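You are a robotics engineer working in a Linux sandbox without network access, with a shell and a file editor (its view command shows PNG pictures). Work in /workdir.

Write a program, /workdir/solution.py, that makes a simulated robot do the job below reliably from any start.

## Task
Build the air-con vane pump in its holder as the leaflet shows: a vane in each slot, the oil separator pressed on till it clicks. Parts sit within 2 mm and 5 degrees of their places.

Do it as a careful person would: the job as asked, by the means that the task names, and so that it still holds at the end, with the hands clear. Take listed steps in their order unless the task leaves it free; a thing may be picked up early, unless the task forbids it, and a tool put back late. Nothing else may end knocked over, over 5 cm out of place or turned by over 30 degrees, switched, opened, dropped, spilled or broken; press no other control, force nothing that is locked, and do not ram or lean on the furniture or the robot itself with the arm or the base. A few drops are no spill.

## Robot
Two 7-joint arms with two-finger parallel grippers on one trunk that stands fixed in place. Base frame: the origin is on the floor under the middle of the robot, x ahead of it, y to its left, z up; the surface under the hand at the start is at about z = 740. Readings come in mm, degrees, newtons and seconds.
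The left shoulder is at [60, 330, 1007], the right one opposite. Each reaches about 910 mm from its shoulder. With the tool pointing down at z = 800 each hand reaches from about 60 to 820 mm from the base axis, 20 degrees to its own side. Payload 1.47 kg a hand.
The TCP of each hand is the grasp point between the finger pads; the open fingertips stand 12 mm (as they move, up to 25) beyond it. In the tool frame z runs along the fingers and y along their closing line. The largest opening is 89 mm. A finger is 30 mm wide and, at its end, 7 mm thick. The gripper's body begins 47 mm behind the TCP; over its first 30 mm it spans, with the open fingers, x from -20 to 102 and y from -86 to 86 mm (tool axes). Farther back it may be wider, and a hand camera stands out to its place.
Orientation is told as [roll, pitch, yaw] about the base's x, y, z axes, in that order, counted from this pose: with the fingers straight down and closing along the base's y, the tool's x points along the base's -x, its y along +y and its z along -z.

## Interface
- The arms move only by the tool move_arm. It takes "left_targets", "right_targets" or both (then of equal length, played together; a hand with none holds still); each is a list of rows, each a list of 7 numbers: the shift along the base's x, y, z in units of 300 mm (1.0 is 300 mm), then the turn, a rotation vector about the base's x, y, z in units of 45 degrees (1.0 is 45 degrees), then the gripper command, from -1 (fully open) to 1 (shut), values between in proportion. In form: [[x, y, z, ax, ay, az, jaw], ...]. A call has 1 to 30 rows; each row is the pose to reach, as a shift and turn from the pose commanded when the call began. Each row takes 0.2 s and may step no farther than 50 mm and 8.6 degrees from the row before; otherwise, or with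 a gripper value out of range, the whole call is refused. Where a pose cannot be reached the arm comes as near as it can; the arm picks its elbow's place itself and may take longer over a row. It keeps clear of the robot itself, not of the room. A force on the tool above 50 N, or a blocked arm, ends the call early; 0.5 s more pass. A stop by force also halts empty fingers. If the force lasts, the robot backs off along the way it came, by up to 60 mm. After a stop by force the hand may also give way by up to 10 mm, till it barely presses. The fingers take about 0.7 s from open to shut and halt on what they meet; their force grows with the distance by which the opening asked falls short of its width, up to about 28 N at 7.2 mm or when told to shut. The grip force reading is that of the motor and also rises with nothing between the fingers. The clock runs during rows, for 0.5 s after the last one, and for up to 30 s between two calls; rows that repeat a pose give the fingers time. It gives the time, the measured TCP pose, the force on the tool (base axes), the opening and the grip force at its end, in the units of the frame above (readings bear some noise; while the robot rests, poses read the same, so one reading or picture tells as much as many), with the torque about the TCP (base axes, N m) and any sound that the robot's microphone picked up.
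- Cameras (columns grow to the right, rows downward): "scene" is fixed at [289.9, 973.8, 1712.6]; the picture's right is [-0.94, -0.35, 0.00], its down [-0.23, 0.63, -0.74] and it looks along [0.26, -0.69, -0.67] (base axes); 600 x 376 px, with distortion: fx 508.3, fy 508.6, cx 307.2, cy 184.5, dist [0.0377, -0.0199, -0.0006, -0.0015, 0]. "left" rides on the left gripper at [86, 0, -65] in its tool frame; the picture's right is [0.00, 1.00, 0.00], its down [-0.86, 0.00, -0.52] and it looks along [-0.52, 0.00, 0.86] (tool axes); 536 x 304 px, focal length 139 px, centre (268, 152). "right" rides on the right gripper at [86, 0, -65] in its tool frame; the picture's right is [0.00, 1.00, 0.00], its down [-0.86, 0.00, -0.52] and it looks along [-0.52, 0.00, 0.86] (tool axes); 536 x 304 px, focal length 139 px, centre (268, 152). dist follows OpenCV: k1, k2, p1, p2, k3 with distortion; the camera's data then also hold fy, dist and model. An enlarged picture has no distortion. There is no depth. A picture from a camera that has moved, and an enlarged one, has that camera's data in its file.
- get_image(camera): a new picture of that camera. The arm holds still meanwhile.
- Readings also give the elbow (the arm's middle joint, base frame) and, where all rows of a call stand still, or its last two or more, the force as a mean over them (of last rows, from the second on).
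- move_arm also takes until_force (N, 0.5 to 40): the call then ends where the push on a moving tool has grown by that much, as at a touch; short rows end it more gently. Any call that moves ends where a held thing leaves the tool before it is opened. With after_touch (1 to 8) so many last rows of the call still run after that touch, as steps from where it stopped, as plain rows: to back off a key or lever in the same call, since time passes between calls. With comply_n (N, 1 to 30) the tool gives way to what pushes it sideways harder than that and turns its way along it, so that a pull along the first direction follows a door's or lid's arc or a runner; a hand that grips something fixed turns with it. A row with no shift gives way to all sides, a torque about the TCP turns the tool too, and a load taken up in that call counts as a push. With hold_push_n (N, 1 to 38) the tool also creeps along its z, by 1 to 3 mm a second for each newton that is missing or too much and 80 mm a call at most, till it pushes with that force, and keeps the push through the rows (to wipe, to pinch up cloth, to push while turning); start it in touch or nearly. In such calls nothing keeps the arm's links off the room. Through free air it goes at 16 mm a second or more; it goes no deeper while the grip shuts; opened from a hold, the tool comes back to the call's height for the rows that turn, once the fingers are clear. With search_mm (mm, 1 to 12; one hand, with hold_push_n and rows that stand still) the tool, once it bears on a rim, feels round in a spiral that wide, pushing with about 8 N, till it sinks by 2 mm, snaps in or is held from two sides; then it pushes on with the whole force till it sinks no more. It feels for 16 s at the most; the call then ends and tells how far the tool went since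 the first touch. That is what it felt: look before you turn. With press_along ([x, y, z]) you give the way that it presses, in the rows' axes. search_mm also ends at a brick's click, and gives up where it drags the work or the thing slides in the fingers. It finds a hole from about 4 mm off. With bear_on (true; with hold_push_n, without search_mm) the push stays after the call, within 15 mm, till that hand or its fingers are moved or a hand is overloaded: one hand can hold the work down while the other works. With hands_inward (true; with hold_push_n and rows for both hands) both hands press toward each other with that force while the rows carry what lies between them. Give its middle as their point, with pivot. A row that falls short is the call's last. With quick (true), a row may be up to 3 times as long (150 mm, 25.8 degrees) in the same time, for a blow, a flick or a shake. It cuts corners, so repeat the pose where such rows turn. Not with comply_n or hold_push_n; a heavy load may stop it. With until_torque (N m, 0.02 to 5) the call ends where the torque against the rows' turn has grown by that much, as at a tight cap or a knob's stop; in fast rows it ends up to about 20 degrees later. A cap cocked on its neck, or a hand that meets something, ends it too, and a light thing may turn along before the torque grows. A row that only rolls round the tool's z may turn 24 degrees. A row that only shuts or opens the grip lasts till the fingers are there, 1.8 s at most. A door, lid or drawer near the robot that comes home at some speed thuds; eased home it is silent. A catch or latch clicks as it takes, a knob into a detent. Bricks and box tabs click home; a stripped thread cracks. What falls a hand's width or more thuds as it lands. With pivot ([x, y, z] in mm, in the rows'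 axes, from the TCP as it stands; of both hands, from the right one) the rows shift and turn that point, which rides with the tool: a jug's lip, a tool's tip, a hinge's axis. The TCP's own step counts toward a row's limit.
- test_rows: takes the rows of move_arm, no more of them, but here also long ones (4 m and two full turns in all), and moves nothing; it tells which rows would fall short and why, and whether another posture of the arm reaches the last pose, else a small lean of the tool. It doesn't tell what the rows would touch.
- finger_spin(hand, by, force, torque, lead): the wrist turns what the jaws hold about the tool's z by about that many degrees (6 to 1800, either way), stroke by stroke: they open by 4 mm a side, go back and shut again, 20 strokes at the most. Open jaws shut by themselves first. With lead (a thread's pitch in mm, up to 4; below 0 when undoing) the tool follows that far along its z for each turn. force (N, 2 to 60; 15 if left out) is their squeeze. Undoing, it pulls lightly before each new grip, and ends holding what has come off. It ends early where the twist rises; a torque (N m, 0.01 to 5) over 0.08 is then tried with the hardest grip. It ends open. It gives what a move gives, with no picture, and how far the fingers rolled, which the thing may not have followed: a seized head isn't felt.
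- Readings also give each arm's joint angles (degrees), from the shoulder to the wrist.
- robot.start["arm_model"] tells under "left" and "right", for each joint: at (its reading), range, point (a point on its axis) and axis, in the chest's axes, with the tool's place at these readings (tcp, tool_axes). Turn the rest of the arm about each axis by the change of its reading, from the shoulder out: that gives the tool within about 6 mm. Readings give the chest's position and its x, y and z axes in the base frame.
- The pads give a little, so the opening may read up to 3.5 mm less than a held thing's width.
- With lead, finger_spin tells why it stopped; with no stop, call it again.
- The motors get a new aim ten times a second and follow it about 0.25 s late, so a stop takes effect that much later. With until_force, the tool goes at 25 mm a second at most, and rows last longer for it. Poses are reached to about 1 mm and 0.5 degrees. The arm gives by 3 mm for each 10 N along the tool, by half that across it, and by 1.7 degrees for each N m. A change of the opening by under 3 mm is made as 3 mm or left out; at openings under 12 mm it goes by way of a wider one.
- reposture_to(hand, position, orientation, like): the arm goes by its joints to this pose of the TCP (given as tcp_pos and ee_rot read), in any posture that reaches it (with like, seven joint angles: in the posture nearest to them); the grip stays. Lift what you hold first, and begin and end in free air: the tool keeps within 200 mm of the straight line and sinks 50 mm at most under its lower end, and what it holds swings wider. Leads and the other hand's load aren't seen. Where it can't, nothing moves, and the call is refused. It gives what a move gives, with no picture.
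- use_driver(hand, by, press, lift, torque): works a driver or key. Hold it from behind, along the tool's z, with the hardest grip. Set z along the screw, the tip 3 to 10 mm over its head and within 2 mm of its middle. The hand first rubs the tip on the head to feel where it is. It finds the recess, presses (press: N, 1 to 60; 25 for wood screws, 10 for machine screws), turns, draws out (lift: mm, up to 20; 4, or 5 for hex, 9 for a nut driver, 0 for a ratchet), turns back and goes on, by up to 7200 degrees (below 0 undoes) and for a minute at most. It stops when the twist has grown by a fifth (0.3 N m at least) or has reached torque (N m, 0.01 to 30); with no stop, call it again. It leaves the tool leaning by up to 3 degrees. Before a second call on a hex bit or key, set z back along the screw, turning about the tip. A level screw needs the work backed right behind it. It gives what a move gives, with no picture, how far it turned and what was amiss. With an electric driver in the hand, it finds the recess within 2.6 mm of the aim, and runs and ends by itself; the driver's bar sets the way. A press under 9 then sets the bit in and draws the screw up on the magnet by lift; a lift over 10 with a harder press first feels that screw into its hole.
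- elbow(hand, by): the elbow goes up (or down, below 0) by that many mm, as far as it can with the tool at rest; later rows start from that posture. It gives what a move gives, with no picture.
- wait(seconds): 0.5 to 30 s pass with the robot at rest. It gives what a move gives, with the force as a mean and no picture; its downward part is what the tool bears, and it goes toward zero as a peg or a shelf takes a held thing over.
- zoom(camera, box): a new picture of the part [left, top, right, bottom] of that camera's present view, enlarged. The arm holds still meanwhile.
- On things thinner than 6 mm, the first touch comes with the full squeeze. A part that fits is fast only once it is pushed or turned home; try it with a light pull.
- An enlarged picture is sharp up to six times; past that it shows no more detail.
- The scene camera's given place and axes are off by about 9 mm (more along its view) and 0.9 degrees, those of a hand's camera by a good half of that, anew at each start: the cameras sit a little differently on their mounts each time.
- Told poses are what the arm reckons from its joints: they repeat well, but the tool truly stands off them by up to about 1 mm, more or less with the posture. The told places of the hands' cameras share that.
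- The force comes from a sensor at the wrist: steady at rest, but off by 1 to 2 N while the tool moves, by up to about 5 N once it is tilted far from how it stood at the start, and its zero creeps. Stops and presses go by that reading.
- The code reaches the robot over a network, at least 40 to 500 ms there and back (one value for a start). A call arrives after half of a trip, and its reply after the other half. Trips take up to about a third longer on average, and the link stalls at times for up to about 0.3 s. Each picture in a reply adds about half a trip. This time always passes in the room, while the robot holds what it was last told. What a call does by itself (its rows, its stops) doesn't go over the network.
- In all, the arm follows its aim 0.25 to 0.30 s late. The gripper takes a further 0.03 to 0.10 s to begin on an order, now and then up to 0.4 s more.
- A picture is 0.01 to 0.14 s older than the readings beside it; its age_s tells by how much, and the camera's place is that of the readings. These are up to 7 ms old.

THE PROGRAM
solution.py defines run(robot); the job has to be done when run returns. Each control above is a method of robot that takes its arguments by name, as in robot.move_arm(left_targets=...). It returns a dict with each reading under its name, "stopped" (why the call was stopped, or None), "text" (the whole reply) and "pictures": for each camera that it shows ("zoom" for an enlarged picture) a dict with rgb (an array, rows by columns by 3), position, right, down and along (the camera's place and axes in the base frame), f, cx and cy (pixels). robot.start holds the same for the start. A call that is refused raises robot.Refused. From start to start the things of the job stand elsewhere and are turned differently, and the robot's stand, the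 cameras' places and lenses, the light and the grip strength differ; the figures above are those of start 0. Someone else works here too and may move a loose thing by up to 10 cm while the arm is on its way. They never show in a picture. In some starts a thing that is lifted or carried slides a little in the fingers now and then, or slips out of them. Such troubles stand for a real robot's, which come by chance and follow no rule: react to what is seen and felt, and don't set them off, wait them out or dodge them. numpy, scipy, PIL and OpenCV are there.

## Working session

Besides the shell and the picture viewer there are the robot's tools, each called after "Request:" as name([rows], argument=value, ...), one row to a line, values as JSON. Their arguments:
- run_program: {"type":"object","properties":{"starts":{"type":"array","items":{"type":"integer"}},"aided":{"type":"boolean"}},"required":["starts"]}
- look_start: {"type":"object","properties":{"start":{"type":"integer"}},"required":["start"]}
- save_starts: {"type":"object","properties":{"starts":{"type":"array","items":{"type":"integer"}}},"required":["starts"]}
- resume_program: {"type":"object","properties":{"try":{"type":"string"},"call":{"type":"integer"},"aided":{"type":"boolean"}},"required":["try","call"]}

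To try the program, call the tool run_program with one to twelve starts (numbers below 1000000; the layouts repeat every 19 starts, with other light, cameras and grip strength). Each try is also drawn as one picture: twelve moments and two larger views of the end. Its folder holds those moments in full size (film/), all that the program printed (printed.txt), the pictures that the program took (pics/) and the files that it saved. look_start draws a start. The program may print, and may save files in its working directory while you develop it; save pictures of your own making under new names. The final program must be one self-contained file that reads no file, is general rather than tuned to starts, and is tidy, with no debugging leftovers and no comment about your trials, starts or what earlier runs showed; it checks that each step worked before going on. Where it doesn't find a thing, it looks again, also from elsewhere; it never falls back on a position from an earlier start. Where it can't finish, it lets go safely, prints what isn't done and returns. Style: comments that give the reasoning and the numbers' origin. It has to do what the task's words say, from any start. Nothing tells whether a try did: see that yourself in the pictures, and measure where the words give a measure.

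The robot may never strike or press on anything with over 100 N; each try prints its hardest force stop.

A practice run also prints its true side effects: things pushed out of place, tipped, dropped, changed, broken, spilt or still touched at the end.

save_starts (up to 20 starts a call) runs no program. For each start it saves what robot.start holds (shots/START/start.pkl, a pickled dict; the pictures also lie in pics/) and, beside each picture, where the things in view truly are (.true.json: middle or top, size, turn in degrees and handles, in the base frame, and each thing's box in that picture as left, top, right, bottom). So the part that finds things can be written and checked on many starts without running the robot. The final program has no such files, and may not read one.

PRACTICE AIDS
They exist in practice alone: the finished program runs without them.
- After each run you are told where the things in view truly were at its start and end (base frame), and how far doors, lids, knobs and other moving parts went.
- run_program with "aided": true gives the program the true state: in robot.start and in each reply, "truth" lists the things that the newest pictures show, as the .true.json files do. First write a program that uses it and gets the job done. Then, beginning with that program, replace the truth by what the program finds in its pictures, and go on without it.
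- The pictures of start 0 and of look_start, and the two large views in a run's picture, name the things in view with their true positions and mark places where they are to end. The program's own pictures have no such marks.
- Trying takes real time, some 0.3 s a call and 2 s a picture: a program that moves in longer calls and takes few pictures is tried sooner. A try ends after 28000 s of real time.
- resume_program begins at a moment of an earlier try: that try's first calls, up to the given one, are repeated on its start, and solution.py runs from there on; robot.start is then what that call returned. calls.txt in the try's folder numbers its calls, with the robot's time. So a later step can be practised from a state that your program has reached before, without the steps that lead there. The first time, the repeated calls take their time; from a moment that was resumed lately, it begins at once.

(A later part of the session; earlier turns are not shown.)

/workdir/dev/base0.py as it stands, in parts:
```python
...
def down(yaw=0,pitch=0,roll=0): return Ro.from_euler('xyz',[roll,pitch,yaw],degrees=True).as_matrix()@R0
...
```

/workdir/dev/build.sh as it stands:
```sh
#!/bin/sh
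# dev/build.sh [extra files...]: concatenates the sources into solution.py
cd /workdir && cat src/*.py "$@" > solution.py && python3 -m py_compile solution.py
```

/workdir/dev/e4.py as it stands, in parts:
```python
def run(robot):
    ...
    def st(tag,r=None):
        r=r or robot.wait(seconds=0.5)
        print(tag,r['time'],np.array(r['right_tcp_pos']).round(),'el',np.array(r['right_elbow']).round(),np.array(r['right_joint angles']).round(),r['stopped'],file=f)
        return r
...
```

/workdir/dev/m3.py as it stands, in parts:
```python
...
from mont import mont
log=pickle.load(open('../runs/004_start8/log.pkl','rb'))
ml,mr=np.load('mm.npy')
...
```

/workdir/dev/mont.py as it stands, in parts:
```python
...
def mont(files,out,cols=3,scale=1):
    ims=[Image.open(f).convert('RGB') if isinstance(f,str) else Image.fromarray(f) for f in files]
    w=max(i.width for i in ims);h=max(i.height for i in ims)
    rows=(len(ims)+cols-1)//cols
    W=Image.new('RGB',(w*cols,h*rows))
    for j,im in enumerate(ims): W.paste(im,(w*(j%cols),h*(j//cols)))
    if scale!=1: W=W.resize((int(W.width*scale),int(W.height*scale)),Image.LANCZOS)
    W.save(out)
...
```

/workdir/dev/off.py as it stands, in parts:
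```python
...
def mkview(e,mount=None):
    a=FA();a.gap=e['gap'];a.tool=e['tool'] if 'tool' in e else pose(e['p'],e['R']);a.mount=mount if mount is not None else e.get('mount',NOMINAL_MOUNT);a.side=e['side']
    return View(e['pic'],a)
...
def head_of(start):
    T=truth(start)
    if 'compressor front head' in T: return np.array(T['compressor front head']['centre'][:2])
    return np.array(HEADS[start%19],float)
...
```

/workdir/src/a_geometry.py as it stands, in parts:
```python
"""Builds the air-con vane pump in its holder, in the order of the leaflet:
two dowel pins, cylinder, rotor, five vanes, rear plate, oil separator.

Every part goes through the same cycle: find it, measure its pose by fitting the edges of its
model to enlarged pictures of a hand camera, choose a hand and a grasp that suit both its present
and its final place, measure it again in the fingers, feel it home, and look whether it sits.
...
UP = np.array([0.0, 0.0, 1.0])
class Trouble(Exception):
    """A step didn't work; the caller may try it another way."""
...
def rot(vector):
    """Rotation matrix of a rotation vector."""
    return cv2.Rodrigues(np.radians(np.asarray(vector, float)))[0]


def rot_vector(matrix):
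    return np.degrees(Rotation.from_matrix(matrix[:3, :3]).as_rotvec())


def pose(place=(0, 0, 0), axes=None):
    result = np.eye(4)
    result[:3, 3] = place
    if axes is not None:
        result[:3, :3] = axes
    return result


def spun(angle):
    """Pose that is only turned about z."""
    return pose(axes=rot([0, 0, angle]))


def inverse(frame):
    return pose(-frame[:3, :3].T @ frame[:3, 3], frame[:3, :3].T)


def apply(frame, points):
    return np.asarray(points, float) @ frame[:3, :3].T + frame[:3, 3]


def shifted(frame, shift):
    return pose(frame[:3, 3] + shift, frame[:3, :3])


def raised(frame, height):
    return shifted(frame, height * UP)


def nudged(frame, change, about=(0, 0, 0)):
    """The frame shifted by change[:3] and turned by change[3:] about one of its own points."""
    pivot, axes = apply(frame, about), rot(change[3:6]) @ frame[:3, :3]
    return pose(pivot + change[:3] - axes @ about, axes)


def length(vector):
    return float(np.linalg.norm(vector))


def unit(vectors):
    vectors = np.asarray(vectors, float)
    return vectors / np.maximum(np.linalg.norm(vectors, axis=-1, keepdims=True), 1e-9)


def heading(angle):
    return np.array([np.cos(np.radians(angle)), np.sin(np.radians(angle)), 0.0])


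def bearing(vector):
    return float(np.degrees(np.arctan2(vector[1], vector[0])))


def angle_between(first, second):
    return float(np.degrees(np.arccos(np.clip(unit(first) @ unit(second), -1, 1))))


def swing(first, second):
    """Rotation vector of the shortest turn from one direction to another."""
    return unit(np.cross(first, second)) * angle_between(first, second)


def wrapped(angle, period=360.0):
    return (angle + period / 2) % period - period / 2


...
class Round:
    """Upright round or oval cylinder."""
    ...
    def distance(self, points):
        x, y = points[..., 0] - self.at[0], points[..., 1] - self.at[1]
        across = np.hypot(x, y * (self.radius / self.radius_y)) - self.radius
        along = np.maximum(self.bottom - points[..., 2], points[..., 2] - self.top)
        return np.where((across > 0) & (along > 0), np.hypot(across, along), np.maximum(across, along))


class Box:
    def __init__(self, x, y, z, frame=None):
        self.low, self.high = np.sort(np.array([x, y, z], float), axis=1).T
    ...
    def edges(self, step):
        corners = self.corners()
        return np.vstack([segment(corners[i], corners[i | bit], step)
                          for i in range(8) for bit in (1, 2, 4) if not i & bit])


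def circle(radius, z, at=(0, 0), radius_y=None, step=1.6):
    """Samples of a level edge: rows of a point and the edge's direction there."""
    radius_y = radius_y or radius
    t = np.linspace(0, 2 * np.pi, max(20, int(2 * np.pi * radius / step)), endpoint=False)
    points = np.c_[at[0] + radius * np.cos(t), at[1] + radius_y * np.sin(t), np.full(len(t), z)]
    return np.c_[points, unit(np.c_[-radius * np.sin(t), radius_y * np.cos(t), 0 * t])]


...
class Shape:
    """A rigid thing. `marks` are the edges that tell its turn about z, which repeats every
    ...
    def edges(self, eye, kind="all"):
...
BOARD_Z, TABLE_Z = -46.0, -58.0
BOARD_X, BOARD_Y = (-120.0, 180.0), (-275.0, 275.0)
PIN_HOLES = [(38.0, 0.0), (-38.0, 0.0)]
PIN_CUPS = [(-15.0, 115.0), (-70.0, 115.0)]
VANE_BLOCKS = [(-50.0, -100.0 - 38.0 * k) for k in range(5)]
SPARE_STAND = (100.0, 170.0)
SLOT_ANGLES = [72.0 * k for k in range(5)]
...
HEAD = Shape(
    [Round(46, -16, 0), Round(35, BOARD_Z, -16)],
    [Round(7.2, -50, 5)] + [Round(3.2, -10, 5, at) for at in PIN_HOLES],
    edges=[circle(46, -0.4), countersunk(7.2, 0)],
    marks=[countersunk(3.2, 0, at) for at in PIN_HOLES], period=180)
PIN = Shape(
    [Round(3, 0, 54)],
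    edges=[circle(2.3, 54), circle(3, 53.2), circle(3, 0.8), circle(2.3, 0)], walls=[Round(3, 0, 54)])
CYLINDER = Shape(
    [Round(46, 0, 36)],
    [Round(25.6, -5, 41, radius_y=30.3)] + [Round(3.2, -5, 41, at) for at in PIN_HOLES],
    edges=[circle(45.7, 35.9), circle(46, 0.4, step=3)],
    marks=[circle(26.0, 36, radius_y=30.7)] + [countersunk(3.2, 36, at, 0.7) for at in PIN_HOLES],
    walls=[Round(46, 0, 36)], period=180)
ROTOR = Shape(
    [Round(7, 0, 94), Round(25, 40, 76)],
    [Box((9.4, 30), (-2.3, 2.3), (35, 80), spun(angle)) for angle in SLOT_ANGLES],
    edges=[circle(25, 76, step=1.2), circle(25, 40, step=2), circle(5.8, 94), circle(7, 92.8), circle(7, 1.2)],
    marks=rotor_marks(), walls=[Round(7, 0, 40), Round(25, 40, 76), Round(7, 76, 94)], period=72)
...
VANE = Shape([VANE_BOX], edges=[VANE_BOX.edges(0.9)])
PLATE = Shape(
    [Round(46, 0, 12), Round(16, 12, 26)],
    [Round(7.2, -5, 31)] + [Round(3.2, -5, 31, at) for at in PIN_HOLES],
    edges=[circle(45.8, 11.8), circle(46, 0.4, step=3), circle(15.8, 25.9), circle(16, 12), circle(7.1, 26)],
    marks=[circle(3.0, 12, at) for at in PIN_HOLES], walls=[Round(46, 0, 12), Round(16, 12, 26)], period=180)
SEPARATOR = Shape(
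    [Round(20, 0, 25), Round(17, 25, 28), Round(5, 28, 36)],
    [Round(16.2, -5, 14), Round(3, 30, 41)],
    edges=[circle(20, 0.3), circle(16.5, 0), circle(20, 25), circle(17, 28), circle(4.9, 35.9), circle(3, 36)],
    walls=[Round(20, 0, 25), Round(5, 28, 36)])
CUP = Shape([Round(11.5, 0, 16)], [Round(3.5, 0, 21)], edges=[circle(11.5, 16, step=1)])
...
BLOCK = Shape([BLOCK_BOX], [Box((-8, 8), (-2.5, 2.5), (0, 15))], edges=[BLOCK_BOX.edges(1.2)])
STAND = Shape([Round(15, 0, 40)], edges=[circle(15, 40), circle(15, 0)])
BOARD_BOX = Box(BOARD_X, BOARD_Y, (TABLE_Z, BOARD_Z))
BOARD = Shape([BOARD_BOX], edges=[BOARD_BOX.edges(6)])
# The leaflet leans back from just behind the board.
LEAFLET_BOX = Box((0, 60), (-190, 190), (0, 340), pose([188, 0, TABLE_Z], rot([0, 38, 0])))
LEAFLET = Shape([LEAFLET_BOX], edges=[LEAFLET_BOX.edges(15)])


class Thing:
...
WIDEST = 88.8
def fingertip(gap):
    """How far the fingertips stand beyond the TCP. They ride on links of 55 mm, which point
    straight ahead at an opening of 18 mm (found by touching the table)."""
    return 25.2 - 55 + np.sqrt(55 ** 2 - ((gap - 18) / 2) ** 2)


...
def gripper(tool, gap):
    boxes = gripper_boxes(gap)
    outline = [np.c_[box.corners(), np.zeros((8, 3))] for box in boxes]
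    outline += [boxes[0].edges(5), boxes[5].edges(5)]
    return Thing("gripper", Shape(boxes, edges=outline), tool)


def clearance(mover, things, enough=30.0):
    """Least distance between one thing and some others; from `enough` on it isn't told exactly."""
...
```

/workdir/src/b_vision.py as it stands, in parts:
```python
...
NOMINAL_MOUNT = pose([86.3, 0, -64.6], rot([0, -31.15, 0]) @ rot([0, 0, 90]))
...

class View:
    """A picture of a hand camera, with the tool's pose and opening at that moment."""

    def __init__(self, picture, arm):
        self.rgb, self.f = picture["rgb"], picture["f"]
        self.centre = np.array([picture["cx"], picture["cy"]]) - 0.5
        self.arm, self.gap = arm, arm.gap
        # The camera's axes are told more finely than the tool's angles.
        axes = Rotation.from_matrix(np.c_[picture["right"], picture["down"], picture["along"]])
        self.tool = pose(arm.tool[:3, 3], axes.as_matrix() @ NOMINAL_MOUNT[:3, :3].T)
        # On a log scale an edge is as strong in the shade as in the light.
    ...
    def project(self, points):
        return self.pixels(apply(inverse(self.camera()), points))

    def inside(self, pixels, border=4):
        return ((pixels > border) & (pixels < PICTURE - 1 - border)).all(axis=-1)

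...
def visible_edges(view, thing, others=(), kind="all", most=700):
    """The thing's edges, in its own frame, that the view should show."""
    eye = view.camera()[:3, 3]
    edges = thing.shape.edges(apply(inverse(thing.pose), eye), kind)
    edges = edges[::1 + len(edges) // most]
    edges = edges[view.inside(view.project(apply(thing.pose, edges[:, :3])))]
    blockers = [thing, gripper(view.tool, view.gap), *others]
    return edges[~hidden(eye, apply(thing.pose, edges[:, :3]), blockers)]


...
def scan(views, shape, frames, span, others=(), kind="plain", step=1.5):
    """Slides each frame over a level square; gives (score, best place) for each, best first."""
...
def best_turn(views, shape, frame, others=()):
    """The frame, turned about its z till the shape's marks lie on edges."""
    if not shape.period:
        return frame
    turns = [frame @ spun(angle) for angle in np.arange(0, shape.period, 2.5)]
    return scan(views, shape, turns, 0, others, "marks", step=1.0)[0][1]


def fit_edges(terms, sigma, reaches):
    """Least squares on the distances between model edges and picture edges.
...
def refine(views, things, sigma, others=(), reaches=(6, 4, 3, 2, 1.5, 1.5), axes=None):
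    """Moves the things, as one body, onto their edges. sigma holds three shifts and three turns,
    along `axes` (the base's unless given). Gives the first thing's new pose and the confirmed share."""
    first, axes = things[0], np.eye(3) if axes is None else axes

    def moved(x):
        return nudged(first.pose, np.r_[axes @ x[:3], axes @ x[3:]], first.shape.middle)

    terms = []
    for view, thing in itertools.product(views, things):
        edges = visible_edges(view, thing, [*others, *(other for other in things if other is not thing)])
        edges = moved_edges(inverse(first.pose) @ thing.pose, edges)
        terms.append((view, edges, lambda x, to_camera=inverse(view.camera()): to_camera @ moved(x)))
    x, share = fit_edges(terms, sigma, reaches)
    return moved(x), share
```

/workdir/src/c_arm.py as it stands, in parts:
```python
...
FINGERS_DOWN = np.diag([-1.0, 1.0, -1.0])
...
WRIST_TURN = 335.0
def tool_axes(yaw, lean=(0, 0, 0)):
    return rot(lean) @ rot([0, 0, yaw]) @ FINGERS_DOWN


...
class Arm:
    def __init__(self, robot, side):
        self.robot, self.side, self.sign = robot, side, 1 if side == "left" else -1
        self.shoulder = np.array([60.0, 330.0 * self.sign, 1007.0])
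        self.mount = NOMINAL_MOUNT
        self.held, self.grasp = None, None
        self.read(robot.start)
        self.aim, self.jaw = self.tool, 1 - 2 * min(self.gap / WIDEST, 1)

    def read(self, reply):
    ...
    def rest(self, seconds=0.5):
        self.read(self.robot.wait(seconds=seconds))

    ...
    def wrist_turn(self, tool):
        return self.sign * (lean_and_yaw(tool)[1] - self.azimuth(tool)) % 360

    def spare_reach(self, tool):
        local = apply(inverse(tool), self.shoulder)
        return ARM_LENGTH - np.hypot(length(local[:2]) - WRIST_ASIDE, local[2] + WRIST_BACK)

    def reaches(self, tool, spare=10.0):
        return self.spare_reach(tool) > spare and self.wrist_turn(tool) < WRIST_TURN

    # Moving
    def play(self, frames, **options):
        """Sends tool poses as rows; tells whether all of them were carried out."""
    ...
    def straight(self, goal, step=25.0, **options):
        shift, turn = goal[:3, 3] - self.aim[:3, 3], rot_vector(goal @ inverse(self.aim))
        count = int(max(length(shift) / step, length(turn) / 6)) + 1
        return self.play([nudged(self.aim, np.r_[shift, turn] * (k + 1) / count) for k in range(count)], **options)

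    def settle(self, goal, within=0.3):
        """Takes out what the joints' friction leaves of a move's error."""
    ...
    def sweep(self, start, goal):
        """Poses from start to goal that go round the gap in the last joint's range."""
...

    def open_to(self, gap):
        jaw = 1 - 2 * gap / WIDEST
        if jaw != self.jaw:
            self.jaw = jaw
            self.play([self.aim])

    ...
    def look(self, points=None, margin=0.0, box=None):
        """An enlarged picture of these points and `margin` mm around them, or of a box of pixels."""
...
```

View /workdir/dev/a.png

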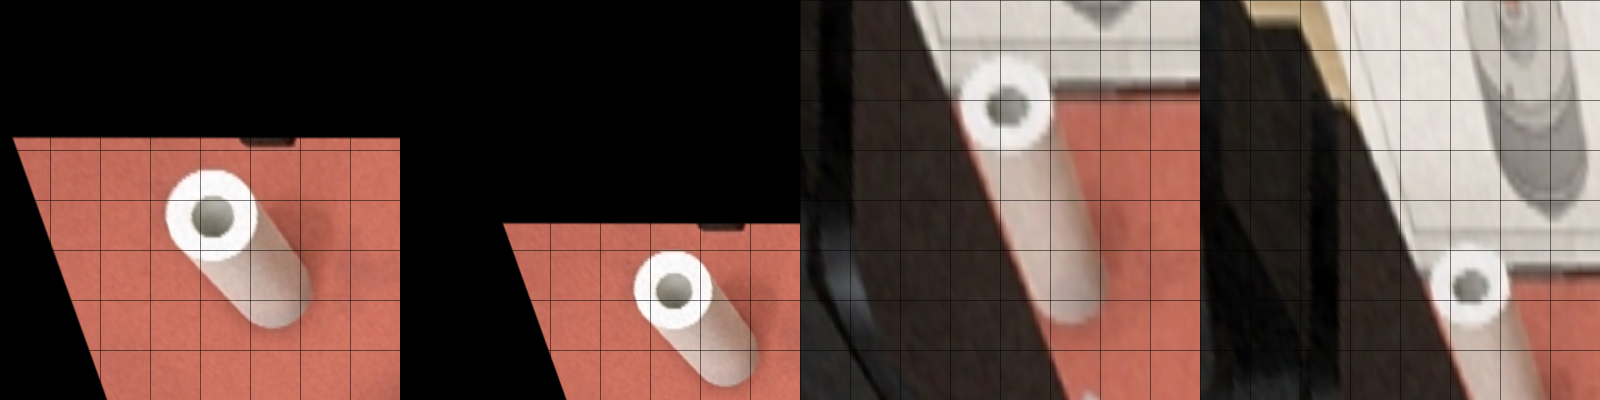

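```bash
cd /workdir && python3 - <<'E'
import re
p='src/a_geometry.py';s=open(p).read()
s=s.replace("SPARE_STAND = (100.0, 170.0)","SPARE_STAND = (105.0, 150.0)")
s=s.replace("STAND = Shape([Round(15, 0, 40)], edges=[circle(15, 40), circle(15, 0)])","STAND = Shape([Round(15.5, 0, 40)], [Round(7.4, 0, 45)], edges=[circle(15.5, 40), circle(15.5, 0)])")
s=s.replace('''LEAFLET_BOX = Box((0, 60), (-190, 190), (0, 340), pose([188, 0, TABLE_Z], rot([0, 38, 0])))
LEAFLET = Shape([LEAFLET_BOX], edges=[LEAFLET_BOX.edges(15)])
''','''LEAFLET_BOX = Box((0, 60), (-225, 225), (0, 340), pose([192, 0, TABLE_Z], rot([0, 37, 0])))
LEAFLET = Shape([LEAFLET_BOX], edges=[LEAFLET_BOX.edges(15)])
# The part of the table where loose things can lie.
TABLE_BOX = Box((-385, 420), (-500, 560), (TABLE_Z - 60, TABLE_Z))
TABLE = Shape([TABLE_BOX], edges=[TABLE_BOX.edges(200)])
''')
s=s.replace('''        return np.where((across > 0) & (along > 0), np.hypot(across, along), np.maximum(across, along))
''','''        return np.where((across > 0) & (along > 0), np.hypot(across, along), np.maximum(across, along))

    def corners(self):
        return np.vstack([circle(self.radius, z, self.at, self.radius_y, 6)[:, :3] for z in (self.bottom, self.top)])
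''')
open(p,'w').write(s)

p='src/b_vision.py';s=open(p).read()
s=s.replace('''    def inside(self, pixels''','''    def on_level(self, pixels, height):
        """Where the rays through these pixels meet a level plane."""
        camera, slopes = self.camera(), (np.asarray(pixels, float) - self.centre) / self.f
        rays = np.concatenate([slopes, np.ones_like(slopes[..., :1])], axis=-1) @ camera[:3, :3].T
        return camera[:3, 3] + rays * (height - camera[2, 3]) / np.minimum(rays[..., 2:], -0.05)

    def outline(self, things):
        """Mask of the pixels that these things cover."""
        mask = np.zeros(self.rgb.shape[:2], np.uint8)
        for thing in things:
            for solid in thing.shape.solids:
                corners = np.clip(self.project(apply(thing.pose, solid.corners())), -3e4, 3e4)
                cv2.fillConvexPoly(mask, cv2.convexHull(np.round(corners).astype(np.int32)), 1)
        return mask > 0

    def colours(self):
        """For each pixel the nearest of the COLOURS."""
        tint = tints(self.rgb) - self.arm.cast
        return np.linalg.norm(tint[:, :, None] - COLOURS, axis=3).argmin(axis=2)

    def inside(self, pixels''')
s=s.replace('''

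class View:''','''
# ln(R/G) and ln(G/B) of the things in view, counted from grey; shade hardly changes them.
GREY, BRASS, WOOD, RED = range(4)
COLOURS = np.array([[0.0, 0.0], [0.15, 0.53], [0.13, 0.245], [0.555, 0.145]], np.float32)


def tints(rgb):
    tone = np.log(cv2.GaussianBlur(rgb.astype(np.float32), (0, 0), 0.8) + 8)
    return tone[..., :2] - tone[..., 1:]


class View:''',1)
s=s.replace('''    blockers = [thing, gripper(view.tool, view.gap), *others]
''','''    blockers = [thing, gripper(view.tool, view.gap), *(other for other in others if other is not thing)]
''')
s=s.replace('''        edges = visible_edges(view, thing, [*others, *(other for other in things if other is not thing)])
''','''        edges = visible_edges(view, thing, {*others, *things})
''')
open(p,'w').write(s)

p='src/c_arm.py';s=open(p).read()
s=s.replace('''        self.mount = NOMINAL_MOUNT
        self.held, self.grasp = None, None
''','''        self.mount, self.cast = NOMINAL_MOUNT, np.zeros(2, np.float32)
        self.held, self.grasp, self.parked = None, None, False
''')
s=s.replace('''        return self.spare_reach(tool) > spare and self.wrist_turn(tool) < WRIST_TURN
''','''        return self.spare_reach(tool) > spare and 5 < self.wrist_turn(tool) < WRIST_TURN
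''')
s=s.replace('''    def open_to(self, gap):''','''    def raise_elbow(self):
        """The elbow drifts sideways as the hand turns; at its highest it is clear of the room."""
        if abs(self.joints[2]) > 15:
            self.read(self.robot.elbow(hand=self.side, by=100))
            self.aim = self.tool

    def open_to(self, gap):''')
open(p,'w').write(s)
E
cat > src/d_find.py <<'E'


# ------------------------------------------------------------------------------------------------
# Recognising loose parts
# ------------------------------------------------------------------------------------------------

# How far from upright each part can lie at rest. The separator can also lie on its side, or on
# its nipple and shoulder.
RESTING_TILTS = {PIN: (90,), CYLINDER: (0,), ROTOR: (0, 90), VANE: (90,), PLATE: (0,), SEPARATOR: (0, 90, 148)}


def tilt_of(frame):
    return angle_between(frame[:3, 2], UP)


def patches(mask, least):
    """The mask's connected patches of at least so many pixels, largest first."""
    labels, count = ndimage.label(cv2.morphologyEx(mask.astype(np.uint8), cv2.MORPH_OPEN, np.ones((2, 2))))
    sizes = np.bincount(labels.ravel(), minlength=count + 1)[1:]
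    return [labels == 1 + index for index in np.argsort(-sizes) if sizes[index] >= least]


def board_outline(views, height):
    """Middle, sorted side lengths and heading of the short side of the red board, or None."""
    points = []
    for view in views:
        for patch in patches(view.colours() == RED, 300)[:3]:
            points.append(view.on_level(np.argwhere(patch)[:, ::-1], height)[:, :2])
    if not points:
        return None
    points = np.vstack(points)
    points = points[np.linalg.norm(points - np.median(points, axis=0), axis=1) < 480]
    if not len(points):
        return None
    middle, sides, angle = cv2.minAreaRect(points.astype(np.float32))
    return np.r_[middle, height], np.sort(sides), wrapped(angle + 90 * (sides[0] > sides[1]), 180)


def off_board(site, point):
    """Level distance of a point from the board's edge (below 0 on the board), and the way out."""
    local = apply(inverse(site), point)[:2]
    beyond = [local[0] - BOARD_X[1], local[1] - BOARD_Y[1], BOARD_X[0] - local[0], BOARD_Y[0] - local[1]]
    side = int(np.argmax(beyond))
    return beyond[side], site[:3, :3] @ heading(90 * side)


def ground(site, point):
    return site[2, 3] + (BOARD_Z if off_board(site, point)[0] < 0 else TABLE_Z)


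def laid_down(shape, axes, point, height):
    """Pose of a shape with these axes whose middle is over the point and which rests at that height."""
    place = point - axes @ shape.middle
    return pose([place[0], place[1], height - (shape.points @ axes[2]).min()], axes)


def resting_poses(site, shape, view, pixel):
    """The ways in which the shape could lie where the view shows something at this pixel."""
    spot = view.on_level(pixel, site[2, 3] + BOARD_Z + 15)
    beyond, way_out = off_board(site, spot)
    levels = [site[2, 3] + level for level, possible in ((BOARD_Z, beyond < 20), (TABLE_Z, beyond > -20)) if possible]
    options = []
    for tilt in RESTING_TILTS[shape]:
        for yaw in range(0, 360, 15) if tilt else [0]:
            options += [(rot([0, 0, yaw]) @ rot([tilt, 0, 0]), level) for level in levels]
        radius = shape.solids[0].radius if not tilt else 0
        if radius >= 20 and -20 < beyond < radius + 20:
            # Half on the board: its step lies between one and two radii from the low rim.
            lean = np.degrees(np.arcsin((BOARD_Z - TABLE_Z) / (1.35 * radius)))
            options.append((rot(lean * np.cross(UP, way_out)), site[2, 3] + TABLE_Z))
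    frames = []
    for axes, level in options:
        frame = laid_down(shape, axes, spot, level)
        # Mostly the top faces stand out: the bright sides mirror the board.
        seen_at = (apply(frame, shape.middle)[2] + apply(frame, shape.points)[:, 2].max()) / 2
        frames.append(laid_down(shape, axes, view.on_level(pixel, seen_at), level))
    return frames


def fit_loose(views, part, others, site):
    """Fits the part from its rough pose; gives the share of its edges that are confirmed."""
    shape = part.shape
    part.pose = best_turn(views, shape, part.pose, others)
    part.pose, share = refine(views, [part], [4, 4, 2, 5, 5, 5], others, reaches=(10, 7, 5, 3, 2))
    if tilt_of(part.pose) < 3.5 and abs(part.pose[2, 3] - ground(site, part.middle())) < 4:
        # Nothing can lean that little on a flat top.
        part.pose = nudged(part.pose, np.r_[0, 0, 0, swing(part.pose[:3, 2], UP)], shape.middle)
        part.pose[2, 3] = ground(site, part.middle())
        sigma = [2, 2, 0.5, 0, 0, 3]
    else:
        sigma = [2, 2, 1, 2, 2, 2]
    part.pose = best_turn(views, shape, part.pose, others)
    part.pose, share = refine(views, [part], sigma, others)
    return share


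def recognise(view, pixel, shapes, others, site):
    """Which of the shapes lies at this pixel: (merit, thing), or None. The merit is the confirmed
    share of its edges, lessened as far as the colours disagree with its outline."""
    colours = view.colours()
    free = ~view.outline([*others, gripper(view.tool, view.gap)])
    best = None
    for shape in shapes:
        own = colours == (BRASS if shape is SEPARATOR else GREY)
        frames = resting_poses(site, shape, view, pixel)
        for _, frame in scan([view], shape, frames, 0.4 * shape.size + 6, others, step=2.0)[:2]:
            thing = Thing("", shape, frame)
            share = fit_loose([view], thing, others, site)
            covered = view.outline([thing]) & free
            if covered.sum() < 0.4 * view.outline([thing]).sum() + 1:
                continue
            around = ndimage.binary_dilation(covered, iterations=12) & ~ndimage.binary_dilation(covered, iterations=3)
            spill = (own & around & free).sum() / max((around & free).sum(), 1)
            merit = share * min(own[covered].mean() / 0.35, 1) * (1 - spill)
            if best is None or merit > best[0]:
                best = merit, thing
    return best
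E
cat > src/e_plan.py <<'E'


# ------------------------------------------------------------------------------------------------
# Choosing a hand and a grasp
# ------------------------------------------------------------------------------------------------

# Width between the pads, and the stretch of the part's height that stays free in its place: the
# top of a pin or vane, the cylinder's wall (it is wider than the jaws), the rotor's stub, the
# plate's hub and the separator's body.
GRIPS = {PIN: (6, 37, 53), CYLINDER: (22, 13, 36), ROTOR: (14, 78, 93), VANE: (4, 24, 35.5),
         PLATE: (32, 13.7, 26), SEPARATOR: (40, 4, 25)}
PAD_HALF_WIDTH, PAD_LENGTH = 15.0, 36.0
HOVER = 55.0


class Plan:
    """A hand, its pose in the part's frame, the openings to grip and to pass by, the part's goal,
    and how far above the goal the part is let go."""

    def __init__(self, arm, grasp, width, opening, goal, early):
        self.arm, self.grasp, self.width, self.opening, self.goal, self.early = arm, grasp, width, opening, goal, early


def holds(shape):
    """Ways to lay the pads on the part, cheapest first: (cost, tilt, place of the fingertips).
    The tool may tilt about the closing line, which lengthens the arm's reach."""
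    _, low, high = GRIPS[shape]
    across = np.linspace(-7, 7, 8) if shape is VANE else [0.0]
    face = np.array([(x, z) for x in across for z in np.linspace(low, high, 16)])
    found = []
    for tilt in (0, 8, 16, 24, 32, 40, 48, 56) if shape is not CYLINDER else (0, 8, 16):
        sine, cosine = np.sin(np.radians(tilt)), np.cos(np.radians(tilt))
        for aside in np.arange(-15, 12.1, 1.5) if shape is not CYLINDER else [0.0]:
            tip = np.array([aside, low + PAD_HALF_WIDTH * sine])
            sideways, back = (face - tip) @ [cosine, -sine], (face - tip) @ [sine, cosine]
            inside = np.minimum(PAD_HALF_WIDTH - np.abs(sideways), 4 * np.minimum(back + 0.5, PAD_LENGTH - back))
            contact = np.clip(inside / 5, 0, 1).mean()
            if contact > 0.45:
                cost = tilt + 30 * (1 - contact) + 0.2 * abs(sideways.mean())
                found += [(cost, sign * tilt, sign * tip[0], tip[1]) for sign in ((1, -1) if tilt else (1,))]
    return sorted(found)


def grasps(shape, tilt, aside, height):
    """All round the part: the tool's pose in the part's frame, and the width it will hold."""
    width, axes = GRIPS[shape][0], rot([0, tilt, 0]) @ FINGERS_DOWN
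    for angle in range(0, 360, 180 if shape is VANE else 15):
        tips = [np.array([aside, 0, height])]
        if shape is CYLINDER:
            # The inner pad lies in the oval bore as a chord, with both of its edges on the wall.
            radii, along, out = np.array([25.6, 30.3]), heading(angle)[:2], heading(angle + 90)[:2]
            chord = radii ** 2 * out / length(radii * out) * np.sqrt(1 - (PAD_HALF_WIDTH * length(along / radii)) ** 2)
            width = 46 - chord @ out
            tips = [np.array([side * chord @ along, side * (46 - width / 2), height]) for side in (1, -1)]
        for tip in tips:
            yield spun(angle) @ pose(tip - axes[:, 2] * fingertip(width), axes), width


def way_up(frame):
    """The direction in which a part is approached and lifted."""
    return frame[:3, 2] if tilt_of(frame) < 30 else UP


def choose_grasp(arms, part, goals, things, level, refused=()):
    """The cheapest plan that takes the part to one of the goals, or None. Tilt, poor contact,
    a stretched arm, much turning and close neighbours all cost. `level` is the height of travel."""
    shape, others = part.shape, [thing for thing in things if thing is not part]
    margin = 14 if shape in (PIN, VANE, CYLINDER) else 18
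    strains, rooms = {}, {}

    def strain(arm, tool, frame):
        key = arm.side, np.round(tool, 2).tobytes()
        if key not in strains:
            lowest = min(apply(frame, shape.points)[:, 2].min(), tool[2, 3] - 30)
            spare = min(arm.spare_reach(raised(tool, height)) for height in (0, max(level - lowest, HOVER)))
            turn = arm.wrist_turn(tool)
            cost = 0.6 * max(30 - spare, 0) + 0.02 * max(150 - spare, 0) + 0.3 * max(abs(turn - 170) - 140, 0)
            strains[key] = (cost if spare > 8 and 10 < turn < WRIST_TURN - 5 else np.inf), turn
        return strains[key]

    def room(arm, tool, width):
        key = arm.side, np.round(tool, 2).tobytes()
        if key not in rooms:
            near = others + [gripper(other.tool, WIDEST) for other in arms if other is not arm and other.parked]
            rooms[key] = min(clearance(gripper(tool, gap), near, 10) for gap in (width, width + margin))
        return rooms[key]

    best, least = None, np.inf
    for hold_cost, *hold in holds(shape):
        if hold_cost > least:
            break
        options = []
        for (grasp, width), arm in itertools.product(list(grasps(shape, *hold)), arms):
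            pick = part.pose @ grasp
            pick_cost, pick_turn = strain(arm, pick, part.pose)
            if pick_cost == np.inf or any(arm is other and angle_between(pick[:3, 0], tool[:3, 0]) < 25
                                          and angle_between(pick[:3, 2], tool[:3, 2]) < 6 for other, tool in refused):
                continue
            pick_cost += hold_cost + 3 * arm.parked + 0.01 * abs(pick_turn - arm.wrist_turn(arm.tool))
            for goal in goals:
                put_cost, put_turn = strain(arm, goal @ grasp, goal)
                options.append((pick_cost + put_cost + 0.03 * abs(put_turn - pick_turn), arm, grasp, width, goal))
        for cost, arm, grasp, width, goal in sorted(options, key=lambda option: option[0]):
            if cost >= least:
                break
            at_pick = room(arm, part.pose @ grasp, width)
            if at_pick < 1.0:
                continue
            # A vane slides the last part of its way alone; the fingers can't follow it.
            for early in np.arange(14, 27, 2) if shape is VANE else [0]:
                at_goal = room(arm, raised(goal @ grasp, early), width)
                total = cost + 0.7 * early + 2 * (10 - at_pick) + 2 * max(4 - at_goal, 0)
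                if at_goal > 1.2 and total < least:
                    best, least = Plan(arm, grasp, width, width + margin, goal, early), total
    return best
E
cat > src/f_job.py <<'E'


# ------------------------------------------------------------------------------------------------
# The job
# ------------------------------------------------------------------------------------------------

TABLE_HEIGHT = 740.0
# Heights of the parts' undersides over the head's top, and how far above that each first engages.
PLACES = {PIN: (-10, 10), CYLINDER: (0, 44), ROTOR: (-40, 40), VANE: (0, 36), PLATE: (36, 18), SEPARATOR: (48, 14)}


def note(*words):
    pass


class Lost(Trouble):
    """The part isn't where it was thought to be."""


class Job:
    def __init__(self, robot):
        self.robot = robot
        self.left, self.right = self.arms = [Arm(robot, "left"), Arm(robot, "right")]
        self.site = None
        self.head = Thing("front head", HEAD)
        self.pins = [Thing(f"dowel pin {k + 1}", PIN) for k in range(2)]
        self.cylinder, self.rotor = Thing("cylinder", CYLINDER), Thing("rotor", ROTOR)
        self.vanes = [Thing(f"vane {k + 1}", VANE) for k in range(5)]
        self.plate, self.separator = Thing("rear plate", PLATE), Thing("oil separator", SEPARATOR)
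        self.parts = [*self.pins, self.cylinder, self.rotor, *self.vanes, self.plate, self.separator]
        self.fitted, self.holders, self.fixtures, self.room = [], {}, [], []

    def things(self):
        """All that may hide an edge."""
        return [thing for thing in (self.head, *self.parts, *self.fixtures) if thing.pose is not None]

    def obstacles(self):
        return self.things() + self.room

    # Getting about

    def level(self):
        """Height of travel: over the rotor, wherever it may stand on the board, and over the pump."""
        tops = [thing.points()[:, 2].max() for thing in self.fitted]
        return max([TABLE_HEIGHT + BOARD_Z - TABLE_Z + 94, *tops]) + 14

    def headroom(self, arm, tool):
        points = gripper(tool, min(arm.gap, 60)).points()
        if arm.held:
            points = np.vstack([points, apply(tool @ arm.grasp, arm.held.shape.points)])
        return points[:, 2].min() - self.level()

    def travel(self, arm, goal):
        """Up, across and down."""
        def clear(tool):
            return raised(tool, max(-self.headroom(arm, tool), 0))

        def upright(start, end):
            count = int(abs(end[2, 3] - start[2, 3]) / 25 + 0.96)
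            return [raised(start, (end[2, 3] - start[2, 3]) * (k + 1) / count) for k in range(count)]

        start, end = clear(arm.aim), clear(goal)
        across = [clear(tool) for tool in arm.sweep(start, end)]
        arm.parked = False
        if not arm.play(upright(arm.aim, start) + across + upright(end, goal)):
            raise Trouble(f"the {arm.side} arm didn't get there: {arm.stopped or 'it fell short'}")

    def park(self, arm):
        """Beside the work. The right hand stays low and well forward, which keeps its elbow over
        the shoulder and so off the curtain."""
        if not arm.parked:
            arm.raise_elbow()
            if arm is self.left:
                self.travel(arm, pose([400, 560, 1000], tool_axes(120)))
            else:
                self.travel(arm, pose([450, self.site[1, 3] - 330, 960], tool_axes(-60)))
            arm.parked = True

    def engage(self, arm):
        self.park(self.left if arm is self.right else self.right)
        arm.raise_elbow()

    def viewpoint(self, arm, point, distance, line=-UP, turn=None, lean=0):
        """(cost, tool pose) from which the camera sees the point from that distance, as nearly
        along that line and with the wrist's turn and the tool's outward lean as near as may be."""
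        turn = arm.wrist_turn(arm.tool) if turn is None else turn
        tipping = np.cross(heading(bearing(point - arm.shoulder)), UP)
        options = []
        for yaw, leaning in itertools.product(range(0, 360, 15), (-18, 0, 18, 32)):
            axes = tool_axes(yaw, leaning * tipping)
            # From 45 degrees off the tool's axis on, the fingers are in the way.
            for sight, farther in itertools.product((0, 14, 28), (0, 35, 70)):
                ray = axes @ rot([0, -sight, 0])[:, 2]
                tool = pose(point - (distance + farther) * ray - axes @ arm.mount[:3, 3], axes)
                if arm.reaches(tool, 15):
                    options.append((angle_between(ray, line) + 0.3 * abs(leaning - lean) + 0.4 * farther
                                    + 0.12 * abs(arm.wrist_turn(tool) - turn), tool))
        for cost, tool in sorted(options, key=lambda option: option[0]):
            if self.headroom(arm, tool) >= 0 and clearance(gripper(tool, WIDEST), self.room) > 20:
                return cost, tool
        return np.inf, None

    def go_to_see(self, point, distance, arm=None, **wishes):
        """Brings the camera of that arm, or of the better placed one, to see the point."""
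        choices = [(*self.viewpoint(one, point, distance, **wishes), one) for one in ([arm] if arm else self.arms)]
        _, tool, arm = min(choices, key=lambda choice: choice[0] + 0.1 * length(point - choice[2].shoulder))
        if tool is None:
            raise Trouble("no camera gets there")
        self.engage(arm)
        self.travel(arm, tool)
        arm.open_to(WIDEST)
        return arm

    # Finding things

    def find_board(self):
        height = TABLE_HEIGHT + BOARD_Z - TABLE_Z
        found = board_outline([View(self.robot.start["pictures"][arm.side], arm) for arm in self.arms], height)
        spots = [np.array([600.0, y, height]) for y in (0, 300, -150)]
        for _ in range(5):
            spot = spots[0] if found is None else found[0]
            spots = spots[1:] + spots[:1]
            self.site = pose(spot - [np.mean(BOARD_X), 0, BOARD_Z])
            arm = self.go_to_see(spot, 350, self.left, turn=200, lean=32, line=unit([0.15, 0, -1]))
            view = arm.look(box=[60, 25, 476, 261])
            found = board_outline([view], height)
            if found and np.abs(found[1] - [np.ptp(BOARD_X), np.ptp(BOARD_Y)]).max() < 45:
                self.site = pose(found[0], rot([0, 0, found[2]])) @ pose([-np.mean(BOARD_X), 0, -BOARD_Z])
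                self.room = [Thing("leaflet", LEAFLET, self.site)]
                return
        raise Trouble("the red board isn't to be seen")

    def calibrate(self, arm):
        """Measures the camera's true place on the tool, with the bare head as the mark: the head
        has to come out at one place, however the tool is turned and tilted."""
        views, centres = [], []
        turns = (40, 130, 220, 310, 175)
        if arm.wrist_turn(arm.tool) > 175:
            turns = (310, 220, 130, 40, 175)
        for turn, distance, lean in zip(turns, (170, 230, 170, 200, 170), (0, -18, 32, 0, 18)):
            self.go_to_see(self.head.pose[:3, 3], distance, arm, turn=turn, lean=lean)
            view = arm.look(self.head.points(), 16)
            seen = Thing("", HEAD, scan([view], HEAD, [self.head.pose], 27)[0][1])
            seen.pose = refine([view], [seen], [5, 5, 12, 0, 0, 0], reaches=(14, 10, 6, 4, 3, 2))[0]
            seen.pose = best_turn([view], HEAD, seen.pose)
            seen.pose, share = refine([view], [seen], [2, 2, 4, 1, 1, 3])
            note("calib", arm.side, seen.pose[:3, 3], share)
            if share < 0.5:
                continue
            views.append(view)
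            centres.append(apply(inverse(view.camera()), seen.pose[:3, 3]))
            # Linear first: tool @ (camera's place + centre as seen) = head, for each view.
            rows = [np.c_[one.tool[:3, :3], -np.eye(3)] for one in views] + [np.diag([0.05] * 3 + [0, 0, 0.4])]
            values = [-apply(one.tool @ NOMINAL_MOUNT, centre) for one, centre in zip(views, centres)]
            values.append([0, 0, 0, 0, 0, 0.4 * (TABLE_HEIGHT - TABLE_Z)])
            solution = np.linalg.lstsq(np.vstack(rows), np.concatenate(values), rcond=None)[0]
            arm.mount = shifted(NOMINAL_MOUNT, solution[:3])
            self.head.pose = pose(solution[3:], rot([0, 0, wrapped(bearing(seen.pose[:3, 0]), 180)]))
        if len(views) < 4:
            raise Trouble("the front head isn't to be seen in its holder")
        mount, head = arm.mount, self.head.pose
        terms = [(view, visible_edges(view, self.head),
                  lambda x, tool=view.tool: inverse(tool @ nudged(mount, x[:6])) @ nudged(head, x[6:]))
                 for view in views]
        x, share = fit_edges(terms, [4, 4, 4, 1, 1, 1, 3, 3, 0.5, 0, 0, 2], (10, 8, 6, 4, 3, 3, 2, 2))
        arm.mount, self.head.pose = nudged(mount, x[:6]), nudged(head, x[6:])
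        arm.head = self.head.pose
        tint = np.vstack([tints(view.rgb)[view.colours() == RED] for view in views])
        arm.cast = np.median(tint, axis=0) - COLOURS[RED]
        note("mount", arm.side, arm.mount[:3, 3] - NOMINAL_MOUNT[:3, 3], rot_vector(arm.mount @ inverse(NOMINAL_MOUNT)),
             self.head.pose[:3, 3], bearing(self.head.pose[:3, 0]), share, arm.cast)

    def lay_out(self):
        """Holders, pins and vanes belong to the board; each is looked at before it is taken."""
        self.site = self.head.pose.copy()
        self.room = [Thing(name, shape, self.site) for name, shape in
                     (("leaflet", LEAFLET), ("board", BOARD), ("table", TABLE))]
        for parts, shape, spots, turn in ((self.pins, CUP, PIN_CUPS, 0), (self.vanes, BLOCK, VANE_BLOCKS, 90)):
            for part, spot in zip(parts, spots):
                part.pose = self.site @ pose([*spot, BOARD_Z]) @ spun(turn)
                self.holders[part] = Thing("holder", shape, part.pose)
        self.fixtures = [*self.holders.values(), Thing("stand", STAND, self.site @ pose([*SPARE_STAND, BOARD_Z]))]

    def spot_parts(self, arm):
        """Looks for the missing parts from where the camera is: each patch that is neither board
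        nor table nor a known thing is enlarged and compared with their models."""
        wide = arm.look(box=[90, 10, 446, 212])
        colours = wide.colours()
        ground_points = wide.on_level(np.indices(colours.shape)[::-1].transpose(1, 2, 0), TABLE_HEIGHT)
        strange = (colours <= BRASS) & (self.room[-1].distance(ground_points - 5 * UP) < 0)
        strange &= np.linalg.norm(ground_points - wide.camera()[:3, 3], axis=2) < 1.7 * (wide.camera()[2, 3] - TABLE_HEIGHT)
        tried = np.zeros(strange.shape, bool)
        for _ in range(8):
            missing = [part for part in self.parts if part.pose is None]
            known = wide.outline([*self.things(), self.room[0], gripper(wide.tool, wide.gap)])
            found = patches(strange & ~ndimage.binary_dilation(known, iterations=3) & ~tried, 30)
            if not missing or not found:
                return
            tried |= found[0]
            points = wide.on_level(np.argwhere(found[0])[:, ::-1], TABLE_HEIGHT + 40)
            view = arm.look(points, 30)
            best = recognise(view, view.project(points.mean(axis=0)), {part.shape for part in missing},
                             self.things(), self.site)
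            note("patch", points.mean(axis=0), found[0].sum(), best and (best[0], best[1].middle(), tilt_of(best[1].pose),
                 [part.name for part in missing if part.shape is best[1].shape]))
            if best and best[0] > 0.45:
                next(part for part in missing if part.shape is best[1].shape).pose = best[1].pose

    def search(self, first=None):
        """Looks from one place after another till every part is known."""
        spots = [(70, -150), (70, 150), (-120, 170), (-120, -170), (140, 0), (120, 300), (100, -330), (-250, 0),
                 (-120, 380), (-120, -380), (0, 0)]
        spots = [apply(self.site, [*spot, BOARD_Z]) for spot in spots]
        for spot in ([] if first is None else [first]) + spots:
            if all(part.pose is not None for part in self.parts):
                return
            try:
                self.spot_parts(self.go_to_see(spot, 300, turn=190, lean=18))
            except Trouble as trouble:
                note("search", trouble)

    def measure(self, part, views):
        """Brings the part's pose up to date from close views."""
        others, holder = self.things(), self.holders.get(part)
        if holder:
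            holder.pose, share = refine(views, [holder], [1.5, 1.5, 0.3, 0, 0, 0.5], others, reaches=(9, 6, 4, 3, 2))
            part.pose = holder.pose
            # The part stands on the board, with half a millimetre of play in its holder.
            part.pose, share = refine(views, [part], [0.6, 0.6, 0.3, 1.5, 1.5, 1.5], others)
        else:
            others.remove(part)
            part.pose = scan(views, part.shape, [part.pose], 9, others)[0][1]
            share = fit_loose(views, part, others, self.site)
        note("measure", part.name, part.pose[:3, 3], rot_vector(part.pose), share)
        if share < 0.42:
            raise Lost(f"the {part.name} isn't where it was")

    # One part

    def goals(self, part):
        """The poses in which the part counts as in its place."""
        shape, base = part.shape, self.head.pose @ pose([0, 0, PLACES[part.shape][0]])
        if shape is PIN:
            base = base @ pose([*PIN_HOLES[self.pins.index(part)], 0])
        elif shape is ROTOR:
            # One slot points along the bore's long axis, as in the leaflet.
            base = base @ spun(-90)
        elif shape is VANE:
            # The slot's inner end is 9.5 from the axis, and the bore leaves 1 mm of play or more.
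            base = self.rotor.pose @ spun(SLOT_ANGLES[self.vanes.index(part)]) @ pose([17.7, 0, 40])
        period = 180 if shape is VANE else shape.period or 15
        return [base @ spun(angle) for angle in range(0, 360, period)]

    def take(self, part, plan):
        arm = plan.arm
        self.engage(arm)
        arm.open_to(WIDEST)
        tool = part.pose @ plan.grasp
        for height in np.arange(HOVER, 140, 15):
            hover = shifted(tool, height * way_up(part.pose))
            if clearance(gripper(hover, WIDEST), self.obstacles()) > 8:
                break
        self.travel(arm, hover)
        before = part.pose
        self.measure(part, [arm.look(part.points(), 10)])
        # Of the part's like poses, keep the one that the plan was made for.
        period = 180 if part.shape is VANE else part.shape.period or 1
        turn = bearing(part.pose[:3, :3].T @ before[:3, 0])
        part.pose = part.pose @ spun(period * round(turn / period))
        if length(part.pose[:3, 3] - before[:3, 3]) > 5 or length(rot_vector(part.pose @ inverse(before))) > 6:
            raise Trouble(f"the {part.name} has moved")
        tool = part.pose @ plan.grasp
        arm.open_to(plan.opening)
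        arm.straight(shifted(tool, 30 * way_up(part.pose)))
        if not arm.straight(tool, step=5, until_force=5):
            raise Trouble(f"the fingers met something on their way to the {part.name}")
        arm.settle(tool)
        arm.open_to(0)
        arm.rest()
        note("gripped", part.name, arm.gap, plan.width, arm.force)
        if not plan.width - 3.6 < arm.gap < plan.width + 3:
            arm.open_to(plan.opening)
            raise Trouble(f"the fingers didn't shut on the {part.name}")
        arm.held, arm.grasp = part, inverse(plan.grasp)
        self.holders.pop(part, None)
        arm.straight(shifted(arm.aim, 20 * way_up(part.pose)), step=5)
        note("lifted", arm.gap, arm.force, arm.torque)

    def check_hold(self, arm):
        """Measures the part in the fingers, and the pump below it."""
        part = arm.held
        view = arm.look(np.vstack([part.points(), self.head.points()]), 3)
        before = arm.grasp
        part.pose, share = refine([view], [part], [1, 0.15, 1, 1, 2, 2 * bool(part.shape.period)], self.things(),
                                  axes=arm.tool[:3, :3])
        arm.grasp = inverse(arm.tool) @ part.pose
        note("in hand", arm.grasp[:3, 3] - before[:3, 3], rot_vector(arm.grasp @ inverse(before)), share, arm.gap, arm.force)
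        frame, share = refine([view], [self.head, *self.fitted], [0.7, 0.7, 0.3, 0, 0, 0.3], self.things())
        note("pump", frame[:3, 3] - self.head.pose[:3, 3], rot_vector(frame @ inverse(self.head.pose)), share)

    def put(self, part, plan):
        arm, goal, entry = plan.arm, plan.goal, PLACES[part.shape][1]
        self.travel(arm, raised(goal, entry + 14) @ inverse(arm.grasp))
        self.check_hold(arm)
        tool = goal @ inverse(arm.grasp)
        arm.settle(raised(tool, entry + 4))
        arm.straight(raised(tool, plan.early if plan.early else -4), step=4, until_force=8)
        arm.rest()
        note("down", part.pose[:3, 3] - goal[:3, 3], arm.force, arm.torque, arm.stopped)
        if part.shape is SEPARATOR:
            for _ in range(12):
                arm.straight(raised(arm.aim, -2))
                note("press", part.pose[2, 3] - goal[2, 3], arm.force, arm.stopped, arm.text[-200:])
                if arm.force[2] > 42 or arm.stopped:
                    break
        arm.open_to(plan.opening)
        arm.held, part.pose = None, goal
        arm.straight(raised(arm.aim, HOVER))
        arm.open_to(WIDEST)
        view = arm.look(part.points(), 10)
        frame, share = refine([view], [part], [1, 1, 2, 1, 1, 2], self.things())
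        note("placed", part.name, frame[:3, 3] - goal[:3, 3], rot_vector(frame @ inverse(goal)), share)
        self.fitted.append(part)

    def fit(self, part):
        for _ in range(3):
            try:
                if part.pose is None:
                    self.search()
                if part not in self.holders:
                    arm = self.go_to_see(part.middle(), 190)
                    self.measure(part, [arm.look(part.points(), 14)])
                plan = choose_grasp(self.arms, part, self.goals(part), self.obstacles(), self.level())
                note("plan", part.name, plan.arm.side, plan.grasp[:3, 3], tilt_of(plan.grasp), plan.early)
                self.take(part, plan)
                self.put(part, plan)
                return
            except Lost as trouble:
                note("lost", trouble)
                self.holders.pop(part, None)
                last, part.pose = part.middle(), None
                self.search(last)
            except Trouble as trouble:
                note("trouble", trouble)
        raise Trouble(f"the {part.name} isn't fitted")

    def build(self):
        self.right.raise_elbow()
        self.find_board()
        self.head.pose = self.site
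        for arm in self.arms:
            self.calibrate(arm)
        self.lay_out()
        self.search()
        for part in self.parts:
            self.fit(part)
        for arm in self.arms:
            self.park(arm)


def run(robot):
    Job(robot).build()
E
cat > dev/dbg.py <<'E'


# ======== debug hooks (never in the final program) ========
import pickle as _pk, time as _tm, sys as _sys, os as _os
np.set_printoptions(precision=2, suppress=True, linewidth=220)
_LOG = []
_F = open('log.txt', 'w')
_T = [0.0, 0]
def _fmt(w):
    if isinstance(w, (float, np.floating)): return f'{w:.2f}'
    if isinstance(w, tuple): return '(' + ' '.join(_fmt(x) for x in w) + ')'
    return str(w).replace('\n', ' | ')
def note(*words):
    print(f'[{_T[0]:.0f}s c{_T[1]} v{len(_LOG) - 1}]', *[_fmt(w) for w in words], file=_F, flush=True)
_vi = View.__init__
def _vinit(s, picture, arm):
    _vi(s, picture, arm); s.idx = len(_LOG)
    _LOG.append(dict(pic=picture, side=arm.side, tool=arm.tool, gap=arm.gap, mount=arm.mount, cast=arm.cast, fits=[], call=_T[1]))
View.__init__ = _vinit
_rf = refine
_NAMES = {v: k for k, v in list(globals().items()) if isinstance(v, Shape)}
def refine(views, things, sigma, others=(), **k):
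    before = [(_NAMES.get(t.shape), t.pose) for t in things]
    fr, sh = _rf(views, things, sigma, others, **k)
    for v in views:
        _LOG[v.idx]['fits'].append(dict(before=before, after=fr, share=sh, others=[(_NAMES.get(t.shape), t.pose) for t in others if t not in things and t.shape in _NAMES]))
    return fr, sh
class _Rob:
    def __init__(s, r): s.r = r; s.start = r.start; s.Refused = r.Refused
    def __getattr__(s, n):
        f = getattr(s.r, n)
        def call(**k):
            rep = f(**k); _T[1] += 1; _T[0] = rep.get('time', _T[0])
            if 'right_elbow' in rep: _ELB.append(rep['right_elbow'][1])
            if n != 'zoom':
                extra = [l for l in rep['text'].split('\n') if not l.startswith(('left_', 'right_', 'time', 'chest'))]
                if ''.join(extra).strip(): note('   #', n, ' '.join(extra)[:260])
            if 'truth' in rep and n == 'zoom': _TRUTH.append((len(_LOG), rep['truth']))
            return rep
        return call
_ELB = []; _TRUTH = []
_run = run
def run(robot):
    t0 = _tm.process_time()
    try:
        _run(_Rob(robot))
    except Exception:
        import traceback; note(traceback.format_exc()); print(traceback.format_exc()[-500:])
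    finally:
        note('end; cpu', _tm.process_time() - t0, 'elbow min y', min(_ELB))
        _pk.dump(_LOG, open('log.pkl', 'wb')); _pk.dump(_TRUTH, open('truth.pkl', 'wb'))
E
cat > dev/show.py <<'E'
"""show.py run_dir v1 v2 ... : overlays of the last fit(s) of those views -> dev/a.png"""
exec(open('/workdir/dev/off.py').read())
d=glob.glob(f'/workdir/runs/{sys.argv[1]}*')[0]
L=pickle.load(open(d+'/log.pkl','rb'))
ids=[];raw=False;cols=4;k=1
for a in sys.argv[2:]:
    if a=='raw': raw=True
    elif a[0]=='c': cols=int(a[1:])
    elif a[0]=='k': k=int(a[1:])
    elif '-' in a: ids+=range(int(a.split('-')[0]),int(a.split('-')[1])+1)
    else: ids.append(int(a))
ims=[]
for i in ids:
    if i>=len(L): break
    e=L[i];v=mkview(e);im=cv2.resize(v.rgb,None,fx=k,fy=k,interpolation=cv2.INTER_CUBIC)
    if not raw:
        last={}
        for f in e['fits']:
            n=f['before'][0][0]
            if n not in last or len(e['fits'])<8 or f['share']>last[n]['share']: last[n]=f
        if len(e['fits'])>=8: last={0:max(last.values(),key=lambda f:f['share'])}
        for f,c in zip(last.values(),[(0,255,0),(0,200,255),(255,255,0),(255,0,255)]):
            mv=f['after']@inverse(f['before'][0][1])
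            ts=[Thing('',globals()[n],mv@p) for n,p in f['before']];os_=[Thing('',globals()[n],p) for n,p in f['others']]
            for t in ts:
                ed=visible_edges(v,t,[*ts,*os_])
                for p in v.project(apply(t.pose,ed[:,:3])):
                    cv2.circle(im,tuple(np.round((p+.5)*k*16-8).astype(int)),10,c,-1,cv2.LINE_AA,4)
    cv2.putText(im,str(i),(4,16),0,.55,(255,255,0),2);ims.append(im)
mont(ims,'/workdir/dev/a.png',cols,min(1,1700/(536*k*cols)))
E
dev/build.sh dev/dbg.py
```

```text
(no output)
```

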